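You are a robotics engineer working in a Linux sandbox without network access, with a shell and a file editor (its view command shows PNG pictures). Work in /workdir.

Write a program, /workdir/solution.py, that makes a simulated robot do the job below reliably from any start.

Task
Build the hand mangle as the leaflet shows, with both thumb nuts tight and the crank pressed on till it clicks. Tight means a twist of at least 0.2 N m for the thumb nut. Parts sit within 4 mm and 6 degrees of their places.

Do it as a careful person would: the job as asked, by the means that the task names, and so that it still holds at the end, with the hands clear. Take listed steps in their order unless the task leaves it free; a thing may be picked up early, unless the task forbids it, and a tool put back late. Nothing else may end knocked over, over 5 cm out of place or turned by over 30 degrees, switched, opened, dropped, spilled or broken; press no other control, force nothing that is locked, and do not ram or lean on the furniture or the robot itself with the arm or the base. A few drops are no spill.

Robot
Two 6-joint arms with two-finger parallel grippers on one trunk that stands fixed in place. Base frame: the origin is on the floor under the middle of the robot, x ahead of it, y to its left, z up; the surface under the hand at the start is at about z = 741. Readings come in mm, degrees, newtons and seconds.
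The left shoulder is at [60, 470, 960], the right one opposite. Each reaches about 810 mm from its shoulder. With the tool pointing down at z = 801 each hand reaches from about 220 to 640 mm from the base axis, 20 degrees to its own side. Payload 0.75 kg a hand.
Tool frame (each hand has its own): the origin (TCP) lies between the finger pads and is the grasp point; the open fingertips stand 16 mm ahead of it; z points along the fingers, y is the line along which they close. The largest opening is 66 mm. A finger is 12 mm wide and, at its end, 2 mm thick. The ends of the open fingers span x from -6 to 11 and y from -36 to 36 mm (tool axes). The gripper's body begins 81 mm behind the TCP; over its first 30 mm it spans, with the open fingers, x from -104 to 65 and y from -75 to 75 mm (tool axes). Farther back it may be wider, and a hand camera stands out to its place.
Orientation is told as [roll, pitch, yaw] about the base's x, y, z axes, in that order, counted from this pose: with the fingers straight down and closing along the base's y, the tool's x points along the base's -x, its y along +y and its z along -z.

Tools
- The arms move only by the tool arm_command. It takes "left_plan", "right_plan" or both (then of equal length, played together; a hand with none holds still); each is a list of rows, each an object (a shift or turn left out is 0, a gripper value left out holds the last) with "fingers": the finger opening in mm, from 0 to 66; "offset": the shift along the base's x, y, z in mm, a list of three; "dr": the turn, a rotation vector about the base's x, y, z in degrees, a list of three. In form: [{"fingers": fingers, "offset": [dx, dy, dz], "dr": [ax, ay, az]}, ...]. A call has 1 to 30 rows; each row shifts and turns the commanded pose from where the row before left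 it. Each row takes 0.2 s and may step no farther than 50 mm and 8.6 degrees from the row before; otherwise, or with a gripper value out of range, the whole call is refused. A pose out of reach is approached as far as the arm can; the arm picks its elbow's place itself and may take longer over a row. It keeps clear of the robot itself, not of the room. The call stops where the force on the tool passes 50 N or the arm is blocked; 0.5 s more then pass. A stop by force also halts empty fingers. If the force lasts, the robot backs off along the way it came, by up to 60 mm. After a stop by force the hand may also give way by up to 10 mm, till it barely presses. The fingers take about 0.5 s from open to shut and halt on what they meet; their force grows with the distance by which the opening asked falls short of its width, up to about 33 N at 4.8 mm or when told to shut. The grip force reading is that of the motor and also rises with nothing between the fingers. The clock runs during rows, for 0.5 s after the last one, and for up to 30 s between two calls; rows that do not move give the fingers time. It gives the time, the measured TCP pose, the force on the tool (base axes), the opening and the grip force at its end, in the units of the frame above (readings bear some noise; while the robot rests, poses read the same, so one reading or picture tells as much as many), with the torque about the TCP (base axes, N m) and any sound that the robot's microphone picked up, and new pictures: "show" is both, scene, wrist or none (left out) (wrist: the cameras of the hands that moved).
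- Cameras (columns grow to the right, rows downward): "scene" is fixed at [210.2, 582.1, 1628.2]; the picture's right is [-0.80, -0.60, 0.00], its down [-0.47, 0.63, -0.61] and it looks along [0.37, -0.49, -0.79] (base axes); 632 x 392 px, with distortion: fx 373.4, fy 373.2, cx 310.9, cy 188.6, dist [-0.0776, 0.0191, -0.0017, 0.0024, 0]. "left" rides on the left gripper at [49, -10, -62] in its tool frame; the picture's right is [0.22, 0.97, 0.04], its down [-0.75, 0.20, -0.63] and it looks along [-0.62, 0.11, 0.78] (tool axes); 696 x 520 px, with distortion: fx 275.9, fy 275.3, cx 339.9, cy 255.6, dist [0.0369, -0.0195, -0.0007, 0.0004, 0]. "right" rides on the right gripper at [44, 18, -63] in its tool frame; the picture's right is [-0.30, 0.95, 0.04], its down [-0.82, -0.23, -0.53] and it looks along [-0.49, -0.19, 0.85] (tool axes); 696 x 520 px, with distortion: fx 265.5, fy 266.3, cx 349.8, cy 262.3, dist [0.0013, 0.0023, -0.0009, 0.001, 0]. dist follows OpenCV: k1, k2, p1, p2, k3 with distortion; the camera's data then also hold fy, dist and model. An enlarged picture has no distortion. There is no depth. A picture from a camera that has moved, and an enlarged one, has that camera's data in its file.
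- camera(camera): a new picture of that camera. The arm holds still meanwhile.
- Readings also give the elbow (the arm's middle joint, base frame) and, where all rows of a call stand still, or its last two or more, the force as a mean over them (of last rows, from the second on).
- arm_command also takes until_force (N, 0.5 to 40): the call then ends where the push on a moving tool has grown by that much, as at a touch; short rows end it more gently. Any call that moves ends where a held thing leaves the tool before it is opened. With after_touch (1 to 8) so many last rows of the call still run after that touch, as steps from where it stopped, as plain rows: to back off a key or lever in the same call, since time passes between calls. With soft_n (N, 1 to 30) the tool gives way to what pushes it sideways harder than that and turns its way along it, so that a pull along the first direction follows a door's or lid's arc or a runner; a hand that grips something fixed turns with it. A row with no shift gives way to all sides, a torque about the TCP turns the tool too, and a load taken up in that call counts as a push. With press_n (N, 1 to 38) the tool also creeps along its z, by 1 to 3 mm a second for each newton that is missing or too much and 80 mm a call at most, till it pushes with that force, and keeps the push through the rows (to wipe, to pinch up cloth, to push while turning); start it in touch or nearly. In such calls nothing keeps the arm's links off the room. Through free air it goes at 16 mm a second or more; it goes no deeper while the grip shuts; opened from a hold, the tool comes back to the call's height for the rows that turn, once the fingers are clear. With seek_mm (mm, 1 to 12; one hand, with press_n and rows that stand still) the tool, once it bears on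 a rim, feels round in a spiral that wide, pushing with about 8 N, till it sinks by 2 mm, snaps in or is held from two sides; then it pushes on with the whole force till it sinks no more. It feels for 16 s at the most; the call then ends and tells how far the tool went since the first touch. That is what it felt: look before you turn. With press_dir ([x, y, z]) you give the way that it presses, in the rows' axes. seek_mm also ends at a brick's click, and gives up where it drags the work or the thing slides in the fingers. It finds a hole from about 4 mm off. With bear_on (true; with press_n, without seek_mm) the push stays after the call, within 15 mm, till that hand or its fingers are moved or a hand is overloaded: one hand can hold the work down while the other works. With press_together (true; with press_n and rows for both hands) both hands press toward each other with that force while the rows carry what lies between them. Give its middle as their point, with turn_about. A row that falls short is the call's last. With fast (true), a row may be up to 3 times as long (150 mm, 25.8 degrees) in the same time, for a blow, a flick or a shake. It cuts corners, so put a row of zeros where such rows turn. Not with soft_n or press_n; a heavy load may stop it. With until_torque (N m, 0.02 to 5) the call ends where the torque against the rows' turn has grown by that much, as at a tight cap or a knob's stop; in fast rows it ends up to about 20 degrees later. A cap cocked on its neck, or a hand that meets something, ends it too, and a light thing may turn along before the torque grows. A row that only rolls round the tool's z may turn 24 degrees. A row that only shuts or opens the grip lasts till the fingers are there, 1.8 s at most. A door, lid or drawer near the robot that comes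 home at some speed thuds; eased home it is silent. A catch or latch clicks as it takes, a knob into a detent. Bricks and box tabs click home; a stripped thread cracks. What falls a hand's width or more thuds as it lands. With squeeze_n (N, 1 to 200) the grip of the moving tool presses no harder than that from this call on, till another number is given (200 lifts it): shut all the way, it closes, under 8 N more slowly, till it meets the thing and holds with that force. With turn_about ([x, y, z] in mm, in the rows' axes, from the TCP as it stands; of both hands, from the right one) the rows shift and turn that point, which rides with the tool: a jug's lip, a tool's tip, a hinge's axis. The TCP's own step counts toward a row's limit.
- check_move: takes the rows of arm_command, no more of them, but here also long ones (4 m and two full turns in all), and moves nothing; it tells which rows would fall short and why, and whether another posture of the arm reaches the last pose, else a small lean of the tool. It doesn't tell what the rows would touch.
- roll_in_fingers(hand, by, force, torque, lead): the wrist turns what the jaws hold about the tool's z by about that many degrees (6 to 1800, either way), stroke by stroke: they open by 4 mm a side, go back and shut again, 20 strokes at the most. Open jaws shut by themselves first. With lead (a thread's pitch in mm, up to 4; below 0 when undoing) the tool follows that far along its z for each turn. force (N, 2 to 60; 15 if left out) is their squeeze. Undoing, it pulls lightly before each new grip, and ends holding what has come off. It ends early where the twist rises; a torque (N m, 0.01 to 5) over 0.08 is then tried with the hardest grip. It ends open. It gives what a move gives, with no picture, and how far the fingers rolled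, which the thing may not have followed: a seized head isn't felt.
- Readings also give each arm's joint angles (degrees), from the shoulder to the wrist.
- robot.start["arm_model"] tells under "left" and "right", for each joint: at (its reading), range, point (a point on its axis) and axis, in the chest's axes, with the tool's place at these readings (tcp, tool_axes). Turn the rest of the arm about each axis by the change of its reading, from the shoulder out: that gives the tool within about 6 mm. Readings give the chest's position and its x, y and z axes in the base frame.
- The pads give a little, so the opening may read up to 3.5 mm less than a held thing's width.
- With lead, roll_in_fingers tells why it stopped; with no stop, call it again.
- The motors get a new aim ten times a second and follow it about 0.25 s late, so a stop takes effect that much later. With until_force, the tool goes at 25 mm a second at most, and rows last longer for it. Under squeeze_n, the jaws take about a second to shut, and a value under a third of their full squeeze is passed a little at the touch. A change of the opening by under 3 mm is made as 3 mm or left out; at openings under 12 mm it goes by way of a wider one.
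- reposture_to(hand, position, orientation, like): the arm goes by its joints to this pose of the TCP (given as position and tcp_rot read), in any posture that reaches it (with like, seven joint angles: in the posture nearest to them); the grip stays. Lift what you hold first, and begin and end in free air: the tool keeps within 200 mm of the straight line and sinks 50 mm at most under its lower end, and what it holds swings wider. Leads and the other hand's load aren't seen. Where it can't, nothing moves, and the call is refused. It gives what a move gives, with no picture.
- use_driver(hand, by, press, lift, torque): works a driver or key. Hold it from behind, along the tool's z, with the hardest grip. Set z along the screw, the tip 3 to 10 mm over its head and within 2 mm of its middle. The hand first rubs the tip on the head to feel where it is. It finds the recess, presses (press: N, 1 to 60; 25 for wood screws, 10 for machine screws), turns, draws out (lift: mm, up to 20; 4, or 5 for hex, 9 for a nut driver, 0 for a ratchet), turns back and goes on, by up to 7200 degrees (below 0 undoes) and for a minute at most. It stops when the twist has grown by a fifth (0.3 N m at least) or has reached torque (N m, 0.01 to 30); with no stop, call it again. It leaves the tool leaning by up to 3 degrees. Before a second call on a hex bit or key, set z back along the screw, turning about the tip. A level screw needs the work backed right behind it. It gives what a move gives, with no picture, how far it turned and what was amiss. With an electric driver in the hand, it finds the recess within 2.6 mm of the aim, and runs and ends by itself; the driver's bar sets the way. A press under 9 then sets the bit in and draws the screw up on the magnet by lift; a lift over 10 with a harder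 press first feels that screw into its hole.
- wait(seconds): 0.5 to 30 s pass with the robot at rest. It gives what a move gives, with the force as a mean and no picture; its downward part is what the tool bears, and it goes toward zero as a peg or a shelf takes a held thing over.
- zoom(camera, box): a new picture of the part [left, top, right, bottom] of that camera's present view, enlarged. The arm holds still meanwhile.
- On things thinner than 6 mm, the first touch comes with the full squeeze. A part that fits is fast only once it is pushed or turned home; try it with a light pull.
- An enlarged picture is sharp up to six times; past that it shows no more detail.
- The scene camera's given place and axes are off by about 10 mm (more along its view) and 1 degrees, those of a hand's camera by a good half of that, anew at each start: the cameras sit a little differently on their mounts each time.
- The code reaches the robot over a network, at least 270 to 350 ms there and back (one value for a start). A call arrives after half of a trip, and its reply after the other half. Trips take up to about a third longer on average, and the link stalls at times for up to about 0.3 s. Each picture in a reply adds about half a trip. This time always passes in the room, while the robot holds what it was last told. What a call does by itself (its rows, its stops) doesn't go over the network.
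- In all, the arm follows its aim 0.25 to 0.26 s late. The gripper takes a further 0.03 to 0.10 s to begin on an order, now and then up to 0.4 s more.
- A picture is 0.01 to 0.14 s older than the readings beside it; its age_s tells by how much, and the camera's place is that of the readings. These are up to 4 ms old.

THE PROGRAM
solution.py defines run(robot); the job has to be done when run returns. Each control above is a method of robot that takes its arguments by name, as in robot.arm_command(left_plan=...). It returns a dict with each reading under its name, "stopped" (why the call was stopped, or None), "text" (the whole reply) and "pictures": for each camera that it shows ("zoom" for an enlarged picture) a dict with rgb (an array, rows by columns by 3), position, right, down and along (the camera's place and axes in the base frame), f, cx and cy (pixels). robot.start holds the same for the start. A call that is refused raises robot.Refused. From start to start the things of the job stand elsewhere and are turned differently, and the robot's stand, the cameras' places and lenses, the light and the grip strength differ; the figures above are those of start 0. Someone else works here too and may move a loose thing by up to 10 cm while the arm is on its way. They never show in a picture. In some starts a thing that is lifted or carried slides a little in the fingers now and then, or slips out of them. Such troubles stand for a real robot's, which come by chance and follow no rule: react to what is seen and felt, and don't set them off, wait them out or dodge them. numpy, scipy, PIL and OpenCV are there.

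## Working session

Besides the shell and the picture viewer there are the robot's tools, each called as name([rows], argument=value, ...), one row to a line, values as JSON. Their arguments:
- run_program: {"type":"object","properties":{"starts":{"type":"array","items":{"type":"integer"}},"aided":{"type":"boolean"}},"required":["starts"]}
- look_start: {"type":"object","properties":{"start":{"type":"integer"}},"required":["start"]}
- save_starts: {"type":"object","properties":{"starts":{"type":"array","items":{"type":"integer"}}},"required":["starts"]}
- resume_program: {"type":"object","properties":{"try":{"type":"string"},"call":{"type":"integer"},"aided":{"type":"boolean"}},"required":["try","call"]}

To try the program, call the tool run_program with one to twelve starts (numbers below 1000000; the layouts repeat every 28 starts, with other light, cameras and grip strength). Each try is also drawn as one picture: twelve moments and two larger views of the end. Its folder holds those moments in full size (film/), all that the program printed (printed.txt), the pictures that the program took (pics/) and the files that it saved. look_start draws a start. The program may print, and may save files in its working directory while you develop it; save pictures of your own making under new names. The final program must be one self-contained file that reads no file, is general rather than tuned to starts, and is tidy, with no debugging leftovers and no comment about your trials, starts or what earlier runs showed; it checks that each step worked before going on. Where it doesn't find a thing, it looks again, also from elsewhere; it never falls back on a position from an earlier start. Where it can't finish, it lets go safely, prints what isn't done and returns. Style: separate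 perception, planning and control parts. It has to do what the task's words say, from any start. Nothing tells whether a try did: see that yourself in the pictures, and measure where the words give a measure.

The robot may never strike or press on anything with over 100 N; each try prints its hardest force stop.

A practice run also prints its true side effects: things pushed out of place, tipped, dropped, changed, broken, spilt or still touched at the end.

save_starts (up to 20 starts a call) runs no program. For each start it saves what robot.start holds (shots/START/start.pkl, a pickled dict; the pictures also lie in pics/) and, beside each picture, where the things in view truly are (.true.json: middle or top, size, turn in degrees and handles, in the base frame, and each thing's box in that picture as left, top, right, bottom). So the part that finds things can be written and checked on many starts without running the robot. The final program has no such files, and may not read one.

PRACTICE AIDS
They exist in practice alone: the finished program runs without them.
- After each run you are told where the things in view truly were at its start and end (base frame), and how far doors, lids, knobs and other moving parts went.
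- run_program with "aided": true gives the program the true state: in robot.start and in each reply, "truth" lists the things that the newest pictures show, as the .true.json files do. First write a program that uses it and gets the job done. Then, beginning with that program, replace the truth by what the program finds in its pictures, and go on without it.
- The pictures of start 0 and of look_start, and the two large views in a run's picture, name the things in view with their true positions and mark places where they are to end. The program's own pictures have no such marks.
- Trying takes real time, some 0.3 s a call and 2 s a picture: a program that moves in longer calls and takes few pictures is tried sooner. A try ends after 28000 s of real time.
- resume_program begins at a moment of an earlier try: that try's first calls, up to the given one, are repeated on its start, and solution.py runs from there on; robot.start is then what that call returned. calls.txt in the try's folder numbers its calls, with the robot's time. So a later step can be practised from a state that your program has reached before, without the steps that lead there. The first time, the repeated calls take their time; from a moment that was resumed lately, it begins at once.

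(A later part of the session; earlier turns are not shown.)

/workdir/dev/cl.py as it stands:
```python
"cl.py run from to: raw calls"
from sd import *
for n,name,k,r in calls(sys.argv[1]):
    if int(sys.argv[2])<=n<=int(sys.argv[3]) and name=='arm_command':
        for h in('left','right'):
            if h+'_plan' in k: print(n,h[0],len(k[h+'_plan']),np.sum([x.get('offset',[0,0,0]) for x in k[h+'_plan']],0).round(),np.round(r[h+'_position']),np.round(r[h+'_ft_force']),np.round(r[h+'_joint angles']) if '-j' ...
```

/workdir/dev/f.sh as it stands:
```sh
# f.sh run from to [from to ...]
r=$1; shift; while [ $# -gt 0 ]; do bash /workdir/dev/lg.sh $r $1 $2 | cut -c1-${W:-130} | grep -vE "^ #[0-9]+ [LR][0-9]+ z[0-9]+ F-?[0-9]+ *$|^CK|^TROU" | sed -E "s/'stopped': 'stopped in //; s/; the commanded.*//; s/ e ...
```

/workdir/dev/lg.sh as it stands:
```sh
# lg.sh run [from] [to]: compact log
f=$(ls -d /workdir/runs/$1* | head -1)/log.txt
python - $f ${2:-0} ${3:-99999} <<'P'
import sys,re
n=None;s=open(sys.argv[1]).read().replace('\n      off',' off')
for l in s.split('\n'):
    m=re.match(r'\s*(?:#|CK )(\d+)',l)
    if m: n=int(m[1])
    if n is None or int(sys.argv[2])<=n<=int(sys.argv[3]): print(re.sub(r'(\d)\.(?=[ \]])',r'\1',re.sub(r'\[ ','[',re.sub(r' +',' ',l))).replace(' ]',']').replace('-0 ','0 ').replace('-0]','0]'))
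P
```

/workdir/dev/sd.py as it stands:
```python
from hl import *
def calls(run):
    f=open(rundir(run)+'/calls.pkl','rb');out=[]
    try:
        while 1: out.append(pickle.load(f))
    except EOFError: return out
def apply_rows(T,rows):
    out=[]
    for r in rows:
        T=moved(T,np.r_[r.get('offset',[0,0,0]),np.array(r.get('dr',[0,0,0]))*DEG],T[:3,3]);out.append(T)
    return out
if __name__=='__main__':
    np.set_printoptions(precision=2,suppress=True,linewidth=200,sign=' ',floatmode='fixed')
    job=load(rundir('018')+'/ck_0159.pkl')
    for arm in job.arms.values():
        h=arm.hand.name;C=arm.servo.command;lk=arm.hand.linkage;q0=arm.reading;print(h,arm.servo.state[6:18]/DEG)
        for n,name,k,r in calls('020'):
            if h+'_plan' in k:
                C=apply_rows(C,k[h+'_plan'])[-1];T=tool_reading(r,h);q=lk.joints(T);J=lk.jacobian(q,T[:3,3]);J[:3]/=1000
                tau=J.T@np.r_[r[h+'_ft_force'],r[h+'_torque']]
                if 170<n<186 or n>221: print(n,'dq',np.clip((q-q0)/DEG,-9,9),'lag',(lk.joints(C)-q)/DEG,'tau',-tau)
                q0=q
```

```bash
cd /workdir/dev; grep -n "def crank_shape" -A10 ../src/b2_parts.py; W=150 bash f.sh 042_start8 1187 1297; for s in 3 4 6; do grep -E "SWING|^(PICK|PUT) crank" ../runs/042_start$s/log.txt | cut -c1-150; echo; done
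```

```text
104:def crank_shape():
105-    """The origin is in the mouth of the socket, x runs along the hub, and the arm hangs down."""
106-    shape = Shape().rod((0, 0, 0), (21.7, 0, 0), 12).box((14.7, -6.6, -65), (21.2, 6.6, -10), top=0)
107-    shape.rod((21.2, 0, -57.5), (50, 0, -57.5), 7, 9.7, ends=(1, 0))
108-    return shape.rod((50, 0, -57.5), (66.2, 0, -57.5), 9.7, 7.2, ends=(0, 1))
109-
110-
111-def left_board_shape():
112-    return Shape().box((-140, -165, 0), (140, 165, BOARD), sides=0, foot=0.5)
113-
114-
PICK crank right pinch (18, 0, -28) skew [0 0] lean 34/60 from [539.1 -310.1 742.1] to [370.8 -230 808.1] seat t2092
 #1188 R1 z1096 F4 w20.6 
 #1190 base 56/154 | crank 77>78/221 d1.6,1.0 
 #1191 R4 z771 F2 off 3.4,0.5,-3.7 r7.1
 #1192 crank 76>77/224 
 #1193 R5 z749 F7 off 2.2,2.6,-0.3 r6.3
 #1194 R1 z748 F7 w6.7 
 #1195 R4 z775 F-7 off 1.8,-1.9,-6.2 r6.2
 #1196 crank* 81/158 d3.0,3.2 
PUT crank right pinch (18, 0, -28) skew [0 0] lean 35/56 from [539.4 -310.3 768.1] to [370.8 -230 808.1] seat t2106
 #1198 crank* 85/165 d0.3,1.1 
 #1200 crank* 85/165 | long 77/93 d3.2,2.7 | short 79/45 d2.5,0.9 | red 68/149 d1.4,0.7 | beech 73/55 d1.0,1.1 | black 75/109 d1.6,1.6 | spring 56/30
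 #1202 base 76>77/90 d1.0,0.1 | crank* 84/167 | long 83/90 d1.1,0.2 | short 75/37 | bar 69/22 d1.2,0.3 | red 64/222 d0.6,1.1 | beech 67/109 | black 75
 #1203 L1 z1102 F0 w0.0 
 #1205 base 69>70/366 | long 62/150 d1.7,1.2 | short 87/100 | pan 85/169 d0.6,0.7 | beech 80/26 d1.3,1.0
 #1206 L13 z758 F16 off 5.2,-1.9,5.1 r0.9
 #1207 L20 z757 F26 {'press_n': 18.52397650133968, 'press_dir': [-0.2576403210913541, 0.4739823453066987, -0.8419989318790763], 'bear_on': True} 
 #1208 base 73>71/103 d6.5,0.5 | crank* 83/166 | long 83/96 d0.8,0.5 | short 71/31 | bar 75/25 | red 60/255 d0.4,1.1 | beech 62/122 | black 77/118
 #1209 R6 z844 F2 offR 1.0,0.3,-1.0
 #1210 base 81/111 | crank* 82/166 | long 67/139 | short 57/48 | bar 82/41 | red 61/267 | beech 70/152 | black 79/87
 miss 1.5 h 3.5 0.6,0.0,-0.8
 #1211 R5 z845 F3 offR -0.0,-0.2,-0.2
 #1212 base 82/106 | crank* 84/163 | long 67/142 | short 65/52 | bar 79/22 | red 62/268 | beech 69/157 | black 82/93
 miss 0.9 h 3.9 0.0,0.1,0.3
 #1213 R2 z846 F2 off 0.8,-7.0,-0.4 r1.0
 #1214 R2 z846 F0 {'press_n': 12, 'seek_mm': 4, 'press_dir': [0.09960185259894722, 0.9950273690431859, -7.624844991692524e-05]} {'stopped': 'stopped i
 #1215 base 81/116 | crank* 83/149 d0.3,1.0 | long 55/174 | short 56/108 d1.1,0.1 | bar 62/27 d1.4,0.3 | red 63/228 d0.4,0.7 | beech 73/152 | black 88
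 #1216 R7 z846 F2 offR -0.7,-1.9,1.3
 #1217 base 78/107 | crank* 85/161 | long 54/138 d1.1,0.0 | short 62/45 | bar 56/63 d1.0,0.6 | red 62/284 | beech 70/144 | black 81/101
 miss 1.8 h 6.5 -1.3,0.2,1.1
 #1218 R5 z844 F2 offR -1.7,1.0,-1.1
 #1219 base 79/110 | crank* 85/162 | long 52/153 | short 62/62 | bar 87/56 | red 61/265 | beech 71/162 | black 82/92
 miss 2.6 h 2.7 -1.7,0.4,-1.1
 #1220 R5 z844 F2 offR 0.9,-0.2,-0.4
 #1221 base 77/104 | crank* 84/165 | long 54/133 | short 69/35 | bar 81/20 | red 63/272 | beech 66/155 | black 83/87
 miss 1.1 h 4.0 1.0,-0.1,-0.0
 #1222 R2 z846 F0 off 1.5,-4.0,-0.3
 #1223 R2 z846 F3 off 4.3,-13.9,-2.0 r1.9
 #1224 R2 z846 F4 {'press_n': 16, 'seek_mm': 4, 'press_dir': [0.10451914769005205, 0.9945228715516171, -7.56759077057259e-05]} {'the right tool went s
 #1225 base 75>76/119 d0.6,0.6 | crank* 83/146 d0.4,1.0 | long 48/213 | short 52/157 d2.2,0.2 | bar 57/39 | red 69/217 | beech 75/174 | black 91/53
 #1226 R7 z844 F6 offR -8.9,8.3,-1.2 r1.8
 #1227 base 77/132 | crank* 82/149 | long 49/205 | short 57/168 d0.8,0.1 | bar 56/86 | red 64/234 | beech 72/184 | black 89/75
 miss 8.5 h -4.0 -8.3,1.3,-1.3 r1.5
 #1228 R6 z848 F1 offR -4.6,16.8,3.7 r2.6
 #1229 base 82/126 | crank* 82/155 | long 46/188 | short 52/204 | bar 71/99 | red 69/228 | beech 78/180 | black 88/68
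 miss 3.4 h -13.6 -2.5,0.8,1.9 r2.5
 #1230 R5 z848 F3 offR -5.4,18.5,3.4 r2.7
 #1231 base 82/133 | crank* 82/156 | long 43/195 | short 53/208 | bar 77/97 | red 70/224 | beech 79/179 | black 88/65
 miss 2.7 h -14.7 -1.9,0.8,1.4 r2.6
 #1232 R5 z848 F7 off 3.4,-7.6,-0.7 r0.8
 #1233 R2 z848 F0 {'press_n': 21, 'seek_mm': 4, 'press_dir': [0.0955479933095829, 0.9954248224696246, -6.15288568673738e-05]} {
 #1234 L1 z760 F19 w11.1 
 #1235 L6 z785 F-5 off -9.9,13.1,-25.1 r3.3
 arrived True h 2.0 [2.2 7.5 0.1 0.7 -1.9 -1.8]
 #1237 R1 z848 F0 w13.0 
 #1238 R6 z884 F-4 off -0.8,-0.9,1.1
 #1239 base 73/117 d2.8,0.4 | crank 69>70/200 d6.8,3.7 | long 31/138 | short 63/271 d1.6,0.3 | bar 74/153 d0.8,0.3 | red 70/174 | beech 67/142 | black
 seated [-4.7 -1.9 0.4 -177.4 2.3 -1.5]
SWING right (47, 0, -57.5) -177 by 104
 #1241 R1 z884 F2 w33.0 
 #1243 base 68/295 d3.2,0.4 | crank 62>65/196 d5.5,8.9 
 #1244 R1 z868 F-5 off -0.1,-0.1,1.2
SWING right (47, 0, -57.5) 174 by -87
 #1246 base 70/351 d2.2,0.3 | crank 67>70/209 d1.3,0.7 
 #1247 R4 z877 F3 off 0.7,0.5,-1.1
 #1248 base 68/327 d1.0,0.2 | crank 67>68/251 d0.9,0.3 | long 44/67 | short 45/116 | bar 49/116 | red 57/129 | black 69/138 | spring 59/46
 #1249 R5 z867 F3 off 1.5,-0.3,0.5
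 #1250 R1 z866 F2 w17.4 
 #1252 R4 z804 F7 off 1.3,1.0,0.9 r1.0
 #1254 R1 z806 F-4 w33.4 
 #1255 R6 z824 F-4 off 0.8,0.6,0.7
 #1256 base 55/231 d1.6,0.1 | crank 77/219 d2.8,7.3 
SWING right (47, 0, -57.5) 81 by -68
 #1258 base 73/254 d3.1,0.2 | crank 38>83/287 d6.1,10.5 | long 65/34 | red 71/122 d1.0,0.1
 #1259 R1 z856 F3 off 0.2,0.6,-1.0
SWING right (47, 0, -57.5) 71 by -56
 #1261 base 69/217 d2.1,0.2 | crank 79>85/285 d2.7,3.5 | long 43/31 | red 83/102
 #1262 R4 z814 F2 off 0.8,-0.2,-1.2
 #1263 base 79/235 d0.9,0.1 | crank 61>77/371 d2.3,5.9 | long 47/45 | red 81/116 | beech 76/148
 #1264 R4 z851 F-4 off 1.8,-0.4,-2.0
SWING right (47, 0, -57.5) 61 by -49
 #1266 base 81/194 d2.1,0.2 | crank 73>72/290 d0.6,0.8 | long 45/36 | red 84/101 | beech 76/107
 #1267 R3 z814 F4 off 0.4,-1.4,0.2
 #1268 base 85/214 d0.9,0.1 | crank 77/363 | long 54/51 | red 82/125 | beech 83/155
 #1269 R5 z787 F3 off 1.4,0.1,-1.0
 #1270 R1 z786 F3 w17.6 
 #1271 R23 z758 F4 off 0.5,0.0,0.5
 #1273 R1 z759 F-5 w32.5 
 #1274 R6 z804 F-5 off -0.2,1.6,-1.1
 #1275 base 69/202 d2.1,0.1 | crank 74/309 d1.5,0.4 | long 58/53 | short 63/29 d1.4,0.2 | red 68/144 | beech 76/111
SWING right (47, 0, -57.5) 13 by -13
 #1277 base 66/226 d1.6,0.2 | crank 67/265 d1.1,0.5 | long 84/25 | beech 68/54
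 #1278 R3 z786 F2 off 1.1,-0.9,0.8
 #1279 base 71/258 d1.1,0.1 | crank 63>64/307 d0.8,0.3 | long 94/23 | beech 85/60
 #1280 R5 z759 F4 off -1.5,-1.1,-1.2
 #1281 R1 z758 F2 w17.4 
 #1282 R12 z757 F1 off -0.5,-0.2,0.4
 #1284 R1 z758 F0 w33.4 
 #1285 R6 z810 F-5 off -2.6,0.9,0.8
 #1286 base 76/221 d1.7,0.2 | crank 70>71/253 d3.7,2.5 | long 88/23 d0.9,0.2 | beech 53/43
SWING right (47, 0, -57.5) -5 by 5
 #1288 base 73/205 d1.4,0.2 | crank 71>73/205 d1.3,0.6 | long 57/55 | red 63/49 | beech 73/79
 #1289 R4 z788 F3 off -1.7,0.3,-0.7
 #1290 base 78/201 d0.9,0.1 | crank 71/271 | long 65/30 | beech 91/34
 #1291 R5 z762 F3 off -0.5,-0.5,1.9
 #1292 R1 z762 F5 w17.4 
 #1293 R12 z761 F-4 off -0.3,0.1,-0.1
 #1295 R1 z762 F0 w33.4 
 #1296 R6 z822 F-5 off 1.7,-0.9,2.3
 #1297 base 73/209 d1.2,0.1 | crank 75/219 d1.6,2.1 | long 46/51 | red 76/34 | beech 73/83

PICK crank right pinch (18, 0, -35) skew [0. 0.] lean 12/82 from [ 375.8 -244.7  743.8] to [ 424.4 -155.6  810.1] seat t1653
PUT crank right pinch (18, 0, -35) skew [0. 0.] lean 12/82 from [ 374.7 -252.8  771.9] to [ 424.4 -155.6  810.1] seat t1666
SWING right (47, 0, -57.5) 174 by -131
SWING right (47, 0, -57.5) 37 by -37

PICK crank right pinch (18, 0, -28) skew [0. 0.] lean 3/3 from [ 457.4 -261.4  756.5] to [ 308.2 -572.5  752. ] table t2043
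PICK crank right pinch (18, 0, -28) skew [0. 0.] lean 4/11 from [ 457.6 -261.2  758.5] to [ 308.2 -572.5  752. ] table t2050
PUT crank right pinch (18, 0, -28) skew [0. 0.] lean 5/6 from [ 459.3 -256.5  790.7] to [ 308.2 -572.5  752. ] table t2060
PICK crank right pinch (18, 0, -28) skew [0. 0.] lean 34/60 from [ 304.5 -572.5  750.8] to [ 408.9 -145.4  816.9] seat t2072
PUT crank right pinch (18, 0, -28) skew [0. 0.] lean 34/60 from [ 304.3 -572.3  784.1] to [ 408.9 -145.4  816.9] seat t2083
SWING right (47, 0, -57.5) 178 by -119
SWING right (47, 0, -57.5) 178 by -119
SWING right (47, 0, -57.5) 178 by -119

PICK crank right pinch (6, 0, 0) skew [0. 0.] lean 46/46 from [ 735.1 -436.6  751.1] to [ 462.2 -292.5  758.5] table t1852
PUT crank right pinch (6, 0, 0) skew [0. 0.] lean 48/45 from [ 734.2 -435.4  780. ] to [ 378.2 -278.5  758.5] table t1866
PICK crank right pinch (18, 0, -28) skew [0. 0.] lean 4/67 from [ 382.8 -276.2  757.1] to [ 429.4 -111.1  817.3] seat t1878
PUT crank right pinch (18, 0, -28) skew [0. 0.] lean 3/67 from [ 381.  -275.4  792.7] to [ 429.4 -111.1  817.3] seat t1892
SWING right (47, 0, -57.5) -144 by 100
SWING right (47, 0, -57.5) 163 by -89
SWING right (47, 0, -57.5) 9 by -9
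```

```bash
cd /workdir/dev; grep -E "^TROUBLE" ../runs/042_start*/log.txt | cut -c9-170; echo; grep -E "^PUT|arrived" ../runs/042_start8/log.txt | awk '/^PUT/{if(s)print s; s=$2" "$3" "$(NF-1)} /arrived/{s=s" "substr($2,1,1)$4} END{print s}' | grep F | cut -c1-200; for r in 042_start3 042_start4 042_start6 041_start5 041_start7; do echo $r; grep -E "^PUT|arrived" ../runs/$r/log.txt | awk '/^PUT/{if(s)print s; s=$2" "$3" "$(NF-1)} /arrived/{s=s" "substr($2,1,1)$4} END{print s}' | grep F | cut -c1-200; done
```

```text
042_start3/log.txt:TROUBLE 224 Lost("the left camera doesn't show the beech bearing in its place") pick>reach_for>close_in>look
042_start4/log.txt:TROUBLE 67 Lost('stopped in row 11 (left hand): the held thing left the tool; the commanded pose is now the measured one') make_room>slide_base
042_start4/log.txt:TROUBLE 124 Lost('stopped in row 12 (left hand): the held thing left the tool; the commanded pose is now the measured one') make_room>slide_bas
042_start4/log.txt:TROUBLE 302 Lost("the left camera doesn't show the beech bearing in its place") pick>reach_for>close_in>look
042_start4/log.txt:TROUBLE 710 Trouble('a pose is out of reach of the left arm') put>push>line
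042_start4/log.txt:TROUBLE 760 Lost('stopped in row 4 (right hand): the held thing left the tool; the commanded pose is now the measured one') pick>glide>push
042_start4/log.txt:TROUBLE 1126 Trouble('a pose is out of reach of the right arm') hang>swing>push>line
042_start4/log.txt:TROUBLE 1134 Trouble('a pose is out of reach of the right arm') hang>swing>push>line
042_start4/log.txt:TROUBLE 1142 Trouble('a pose is out of reach of the right arm') hang>swing>push>line
042_start6/log.txt:TROUBLE 237 Lost("the right camera doesn't show the beech bearing in its place") pick>reach_for>close_in>look
042_start6/log.txt:TROUBLE 633 Trouble('the fingers are held up on their way round the washer') pick>reach_for>close_in
042_start6/log.txt:TROUBLE 766 Trouble('a pose is out of reach of the right arm') put>leave>let_go>glide>push>line
042_start6/log.txt:TROUBLE 982 Lost('stopped in row 7 (right hand): the force on the tool passed its limit at 50 N (the readings are from after the stop); the com
042_start8/log.txt:TROUBLE 161 Trouble("the drip pan doesn't go into its place") put
042_start8/log.txt:TROUBLE 206 Trouble("the drip pan doesn't go into its place") put
042_start8/log.txt:TROUBLE 249 Trouble("the drip pan doesn't go into its place") put
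042_start8/log.txt:TROUBLE 603 Trouble("the red bearing doesn't go into its place") put
042_start8/log.txt:TROUBLE 840 Trouble("the top bar doesn't go into its place") put
042_start8/log.txt:TROUBLE 845 Lost('stopped in row 2 (left hand): the force on the tool passed its limit at 50 N (the readings are from after the stop); the comm
042_start8/log.txt:TROUBLE 1286 Trouble("the crank doesn't hang down") hang

pan left seat F4.5 F4.8 F4.8 F5.2 F5.9 F5.3 F5.3
pan left seat F4.8 F5.6 F12.4 F12.2 F10.0 F9.4 F9.4
pan left seat F10.3 F8.2 F8.9 F7.9 F8.1 F8.7 F8.7
post right seat F33.1 F32.8 F32.9 T0.0 T0.0
post right seat F33.3 T0.3 T0.3
red right seat F103.7 F84.7 F17.9 F18.4 F17.2 F17.0 F17.0
red right seat F3.7 T0.8 T0.8
black right seat F2.2 T1.5 T1.5
bar left seat F12.8 F6.8 F6.9 F13.4 F8.3 F13.6 F13.6
bar left seat F32.5 F12.8 F12.9 T-0.3 T-0.3
washer right seat F14.8 T2.4 T2.4
washer right seat F13.9 T2.5 T2.5
042_start3
pan right seat F5.1 T1.5 T1.5
black right seat F2.9 F2.8 F3.0 T1.1 T1.1
042_start4
red left seat F2.0 T0.0 T0.0
black right seat F3.4 T0.7 T0.7
bar left seat F10.9 T-1.8 T-1.8
042_start6
post right seat F31.9 F33.8 F33.9 F33.9 F33.9 T1.1 T1.1
bar left seat F7.6 T0.5 T0.5
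nut right seat F11.2 T2.7 T2.7
041_start5
041_start7
long left seat F3.7 F4.0 F3.5 F2.7 F2.7
red right seat F4.1 F4.0 F3.8 T0.9 T0.9
black left seat F4.1 F4.0 F4.1 T0.6 T0.6
black right seat F2.1 T0.9 T0.9
bar left seat F12.1 F14.2 F11.6 F13.6 F7.8 F14.2 F14.2
bar left seat F14.1 F13.8 F12.7 F12.6 T-0.0 T-0.0
crank right seat F-84.1
```

```bash
cd /workdir; grep -n "def base_shape" -A22 src/b2_parts.py; grep -n "def pan_shape" -A10 src/b2_parts.py; grep -n "def bar_shape" -A10 src/b2_parts.py;  grep -n "def post_shape" -A8 src/b2_parts.py; grep -nE "^(PAN|BAR|POST|SHELF) =" -A2 src/b2_parts.py
```

```text
12:def base_shape():
13-    shape = Shape().block((-149.5, -64.5, 1), (149.5, 64.5, 11.5))
14-    for side in (-1, 1):
15-        shape.rod((-146, side * 62.5, 9.5), (146, side * 62.5, 9.5), 2.5, sides=0.6, ends=(0, 0), solid=False)
16-        shape.rod((side * 147.5, -61, 9.5), (side * 147.5, 61, 9.5), 2.5, sides=0.6, ends=(0, 0), solid=False)
17-        pedestal, pillar, rib = side * POST_X, side * 55, AXLE_Y + side * 31.5
18-        shape.box((pedestal - 16.85, -14.8, 12), (pedestal + 16.85, 52.7, 44))
19-        shape.rectangle((pedestal, POST_Y, 44), 7.3, 7.3, 2)
20-        shape.block((pillar - 7.5, -58.3, 12), (pillar + 7.5, -41.7, 84))
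21-        for x, y in itertools.product((pillar - 6, pillar + 6), (-56.8, -43.2)):
22-            shape.rod((x, y, 14), (x, y, 82), 2, sides=0.5, ends=(0, 0), solid=False)
23-        shape.rod((pillar, -50, 84), (pillar, -50, 95), 4, ends=(0.5, 0)).circle((pillar, -50, 97), Z, 2.8, 2)
24-        shape.box((side * 78.5 - 1.5, -14, 12), (side * 78.5 + 1.5, 26, 17), 0.4, 0, 0.4)
25-        shape.box((-30, rib - 1.5, 12), (30, rib + 1.5, 17), 0.4, 0, 0.4)
26-    return shape
27-
28-
29-def pan_shape():
30-    def rim(half_x, half_y, radius, z):
31-        return [(sx * (half_x - radius) + radius * np.cos(angle), sy * (half_y - radius) + radius * np.sin(angle), z)
32-                for k, (sx, sy) in enumerate([(1, 1), (-1, 1), (-1, -1), (1, -1)])
33-                for angle in (k + np.arange(4) / 3) * np.pi / 2]
34-
29:def pan_shape():
30-    def rim(half_x, half_y, radius, z):
31-        return [(sx * (half_x - radius) + radius * np.cos(angle), sy * (half_y - radius) + radius * np.sin(angle), z)
32-                for k, (sx, sy) in enumerate([(1, 1), (-1, 1), (-1, -1), (1, -1)])
33-                for angle in (k + np.arange(4) / 3) * np.pi / 2]
34-
35-    shape = Shape().path(rim(75, 28, 4, 19.5), closed=True).path(rim(73.7, 26.7, 2.7, 19.5), 0.5, closed=True)
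36-    shape.path(rim(74.5, 27.5, 4, 1), closed=True).block((-73, -26, 0), (73, 26, 1.5))
37-    for side in (-1, 1):
38-        shape.block((-72, side * 27 - 0.8, 1), (72, side * 27 + 0.8, 19))
39-        shape.block((side * 74 - 0.8, -25, 1), (side * 74 + 0.8, 25, 19))
80:def bar_shape():
81-    shape = Shape().box((-135, -14, 0), (135, 14, 14))
82-    for x, z in itertools.product((-POST_X, POST_X), (0, 14)):
83-        shape.rectangle((x, 0, z), 8, 8, 2)
84-    return shape
85-
86-
87-def shelf_shape():
88-    shape = Shape().box((-70, -24, 0), (70, 24, 15))
89-    for x, z in itertools.product((-55, 55), (0, 15)):
90-        shape.circle((x, 0, z), Z, 4.85, 2)
43:def post_shape():
44-    shape = Shape().box((-7, -7, 2.5), (7, 7, 172)).rectangle((0, 0, 0), 5.2, 5.2, 0.5).rectangle((0, 0, 175), 5.65, 5.65)
45-    shape.block((-5.2, -5.2, 0), (5.2, 5.2, 175)).rod((0, 0, 175), (0, 0, 192), 4, ends=(0, 0))
46-    return shape.rod((0, 0, 192), (0, 0, 195), 4, 3, ends=(0, 2))
47-
48-
49-def bearing_shape(height, grooves):
50-    """The origin is under the square hole; grooves names the faces that have one by their heights."""
51-    shape, groove, radius = Shape(), AXLE_Y - POST_Y, GROOVE
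237:PAN = Kind('drip pan', pan_shape(), (-0.15, 0.29, 0.02), 0.05, (-Z, Z, Y), repeats(Z, 2),
238-           [Pinch((0, 0, 14), Y, 56, 4), Pinch((74.3, 0, 12), X, 2, 4, 2.5)])
239:POST = Kind('square post', post_shape(), (-0.2, 0.38, -0.14), 0.1, (-Z, X), repeats(Z, 4),
240-            [Pinch((0, 0, z), X, 14, 8, cost) for z, cost in ((160, 0.5), (130, 0.2), (100, 0))] + [Pinch((0, 0, 110), X, 14, 3, 2)],
241-            waist=(0, 0, 130))
--
253:BAR = Kind('top bar', bar_shape(), (-0.15, -0.02, -0.01), 0.1, (-Z, Y), repeats(Z, 2, X, 7),
254-           [Pinch((x, 0, 7), Y, 28, 3, (x / 40) ** 2) for x in (0, 25, 50, 75)])
255-WASHER = Kind('washer', washer_shape(), (0.3, 0.42, -0.75), 0.01, (-Z,), repeats(Z, 24, X, 2),
--
259:SHELF = Kind('feed shelf', shelf_shape(), (0.3, 0.41, -0.23), 0.06, (-Z, Y), repeats(Z, 2, X, 7.5),
260-             [Pinch((x, 0, 8), Y, 48, 2, abs(x) / 40) for x in (-50, -25, 0, 25, 50)])
261-CRANK = Kind('crank', crank_shape(), (-0.25, 0.05, 0), 0.04, ((-0.03, -1, -0.07), (-0.03, 1, -0.07), (-0.96, 0, -0.27)),
```

```bash
cd /workdir; cat src/d_estimate.py | sed -n '50,118p'; grep -n "^class Fit" -B1 -A22 src/c_vision.py; grep -n "^def errors" -A16 src/*.py | cut -d- -f3- | head -24; grep -n "^def across" -A5 src/a_geom.py; grep -n "class Trouble" -A8 src/*.py | cut -c1-150; cat dev/ed.py dev/mk.py
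```

```text
    def lever(self, pivot):
        return self.linkage.jacobian(self.reading + self.offsets, pivot)

    def correct(self, error):
        self.offsets = self.offsets + error


class Estimate:
    """A tree of frames with one covariance: an error-state Kalman filter."""

    def __init__(self):
        self.frames, self.doubts, self.covariance = [], np.zeros(0), np.zeros((0, 0))

    def add(self, frame, doubt):
        frame.index = slice(6 * len(self.frames), 6 * len(self.frames) + 6)
        self.frames.append(frame)
        self.covariance = block_diag(self.covariance, np.diag(doubt ** 2))
        self.doubts = np.r_[self.doubts, doubt]
        return frame

    def restart(self):
        """Forgets all evidence, but keeps the poses."""
        self.covariance = np.diag(self.doubts ** 2)

    def _lever(self, frame, viewer, pivot):
        """How the state moves a frame against a viewer, as a twist about the pivot."""
        lever = np.zeros((6, len(self.covariance)))
        for sign, link in ((1, frame), (-1, viewer)):
            while link is not None:
                lever[:, link.index] += sign * link.lever(pivot)
                link = link.parent
        return lever

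    def freedom(self, frame, viewer, pivot):
        """Columns of twists, each one standard error large, by which a frame may lie off as the viewer sees it."""
        lever = self._lever(frame, viewer, pivot)
        return np.linalg.cholesky(lever @ self.covariance @ lever.T + np.diag(errors(0.3, 0.2) ** 2))

    def absorb(self, frame, viewer, fit, floor):
        """Takes in a fit of a frame as seen from the viewer; floor is its least error."""
        lever = self._lever(frame, viewer, fit.pivot)
        surprise = fit.information @ twist_between(frame.pose, fit.pose, fit.pivot) + fit.gradient
        spread = lever @ self.covariance @ lever.T + np.diag(floor ** 2)
        gain = self.covariance @ lever.T @ np.linalg.inv(np.eye(6) + fit.information @ spread)
        self.covariance = self.covariance - gain @ fit.information @ lever @ self.covariance
        self.covariance = (self.covariance + self.covariance.T) / 2
        for other, error in zip(self.frames, (gain @ surprise).reshape(-1, 6)):
            other.correct(error)

    def fade(self, frame, keep, doubt):
        """Keeps a share of what is known of a frame's own error, and makes the rest up to the doubt."""
        self.covariance[frame.index] *= keep
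        self.covariance[:, frame.index] *= keep
        self.covariance[frame.index, frame.index] += (1 - keep ** 2) * np.diag(doubt ** 2)

    def loosen(self, shares, pivot, basis):
        """Allows for frames having moved together, each by its share of these twists about the pivot."""
        own = np.zeros((len(self.covariance), basis.shape[1]))
        for frame, share in shares.items():
            own[frame.index] = share * np.linalg.solve(frame.lever(pivot), basis)
        self.covariance += own @ own.T

    def hand_over(self, frame, parent):
        """From now on the frame moves with another parent."""
        T = frame.pose
        change = np.eye(len(self.covariance))
        change[frame.index] = np.linalg.solve(frame.lever(T[:3, 3]), self._lever(frame, parent, T[:3, 3]))
        self.covariance = change @ self.covariance @ change.T
        frame.parent, frame.local = parent, inverse(parent.pose) @ T
169-@dataclass
170:class Fit:
171-    """A pose found in pictures, and their evidence on a further twist about the pivot.
172-
173-    match is the share of the shape's outline that the pictures bear out, count the number of points on it.
174-    """
175-    pose: np.ndarray
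176-    pivot: np.ndarray
177-    information: np.ndarray
178-    gradient: np.ndarray = 0.0
179-    match: float = 1.0
180-    count: int = 0
181-
182-    def placed(self, T):
183-        R = block_diag(T[:3, :3], T[:3, :3])
184-        return Fit(T @ self.pose, apply(T, self.pivot), R @ self.information @ R.T, R @ self.gradient, self.match, self.count)
185-
186-
187-def freedom(pivot, shifts=(0, 0, 0), turns=(0, 0, 0), about=None, axes=None):
188-    """Columns of twists about the pivot, each one standard error large; the turns are about another point if given."""
189-    axes = np.eye(3) if axes is None else axes[:3, :3]
190-    lever = np.zeros(3) if about is None else pivot - about
191-    columns = [np.r_[size * axis, 0, 0, 0] for size, axis in zip(np.broadcast_to(shifts, 3), axes.T)]
192-    columns += [size * DEG * np.r_[np.cross(axis, lever), axis] for size, axis in zip(np.broadcast_to(turns, 3), axes.T)]
src/d_estimate.py:11:def errors(shifts=0.0, turns=0.0):
    """Six standard errors, from mm and degrees."""
    return np.r_[np.broadcast_to(shifts, 3), DEG * np.broadcast_to(turns, 3)]


class Frame:
    """An uncertain pose, held relative to a parent frame."""

    def __init__(self, parent, local):
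        self.parent, self.local = parent, local
        self.index = None

    @property
    def pose(self):
        return self.local if self.parent is None else self.parent.pose @ self.local

    def lever(self, pivot):
102:def across(axis):
103-    """Two unit vectors at right angles to the axis and to each other."""
104-    u = unit(np.cross(axis, X if abs(axis[0]) < 0.7 else Y))
105-    return u, np.cross(axis, u)
106-
107-
src/a_geom.py:15:class Trouble(Exception):
src/a_geom.py-16-    """A step didn't work as planned."""
src/a_geom.py-17-
src/a_geom.py-18-
src/a_geom.py-19-class Lost(Trouble):
src/a_geom.py-20-    """Something isn't where it was seen."""
src/a_geom.py-21-
src/a_geom.py-22-
src/a_geom.py-23-# =============================================================================
def sub(f,a,b):
    f='/workdir/src/'+f if not f.startswith('/') else f
    import glob;f=glob.glob(f+'*')[0]
    s=open(f).read();assert s.count(a)==1,(f,a,s.count(a));open(f,'w').write(s.replace(a,b))
def between(f,a,b,new):
    "replace from the start of a up to (not including) b; b None = end of file"
    import glob;f=glob.glob('/workdir/src/'+f+'*')[0]
    s=open(f).read();assert s.count(a)==1,(f,a,s.count(a));i=s.index(a);j=len(s) if b is None else s.index(b,i+1)
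    open(f,'w').write(s[:i]+new+s[j:])
"mk.py script.py [checkpoint]: builds a practice solution.py"
import sys,glob
src='\n\n'.join(open(f).read() for f in sorted(glob.glob('/workdir/src/*.py')))
ck=glob.glob('/workdir/runs/%s*/ck_%04d.pkl'%(sys.argv[2],int(sys.argv[3])))[0] if len(sys.argv)>2 else None
s=src+'\n'+open('/workdir/dev/harness.py').read()+'\n'+open(sys.argv[1]).read()+'\ndef run(robot): harness(robot,script,%r)\n'%ck
compile(s,'s','exec');open('/workdir/solution.py','w').write(s)
```

```bash
cd /workdir/dev; python cl.py 042_start8 841 845 -j | cut -c1-260; python cl.py 042_start6 979 982 -j | cut -c1-260; W=120 bash f.sh 042_start4 55 68
```

```text
843 l 2 [38. 24.  1.] [456. -61. 969.] [-11.  11.  -4.] [ 45.  55.   0.  28.  31.  73. 126.] 
845 l 2 [-42. -24.  16.] [423. -80. 930.] [-11.  11.  -4.] [ 49.  53.   0.  37.  30.  67. 126.] 
979 r 6 [-60.   1.  11.] [ 374. -102.  859.] [  7.   4. -13.] [ 72.  38.   0. 108. -92.  70. -32.] 
981 l 23 [-112.  333.  284.] [ 259.  513. 1079.] [ 0. -0. -4.] [-14. -28.   0. 113.   2.  97. -14.] 
982 r 26 [ -95. -395.  232.] [ 381. -128.  893.] [-1.  3.  0.] [ 71.  32.   0. 108. -85.  72. -36.] 
 #55 base 79/594 d0.9,0.1
 #56 L3 z818 F2 off 2.3,-0.7,0.6
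 #57 base 72/676 | pan 76/289 d1.3,1.4
 #58 L5 z788 F2 off -0.8,0.1,-0.3
 #59 L1 z788 F4 w33.9 
 #60 R1 z1100 F0 w47.9 
 #62 base 73/547 d0.9,0.1
 #63 R4 z812 F2 off 1.2,0.9,-0.6
 #64 base 72/586 | crank 74/128 d1.4,0.7
 #65 R5 z784 F2 off -0.4,-0.8,0.3
 #66 R1 z784 F4 w33.9 
 #67 L17 z784 F0 {row 11 (left hand): the held thing left the tool
 #67 R17 z782 F-5 {row 11 (left hand): the held thing left the tool
 #68 L1 z784 F1 w14.0 
```

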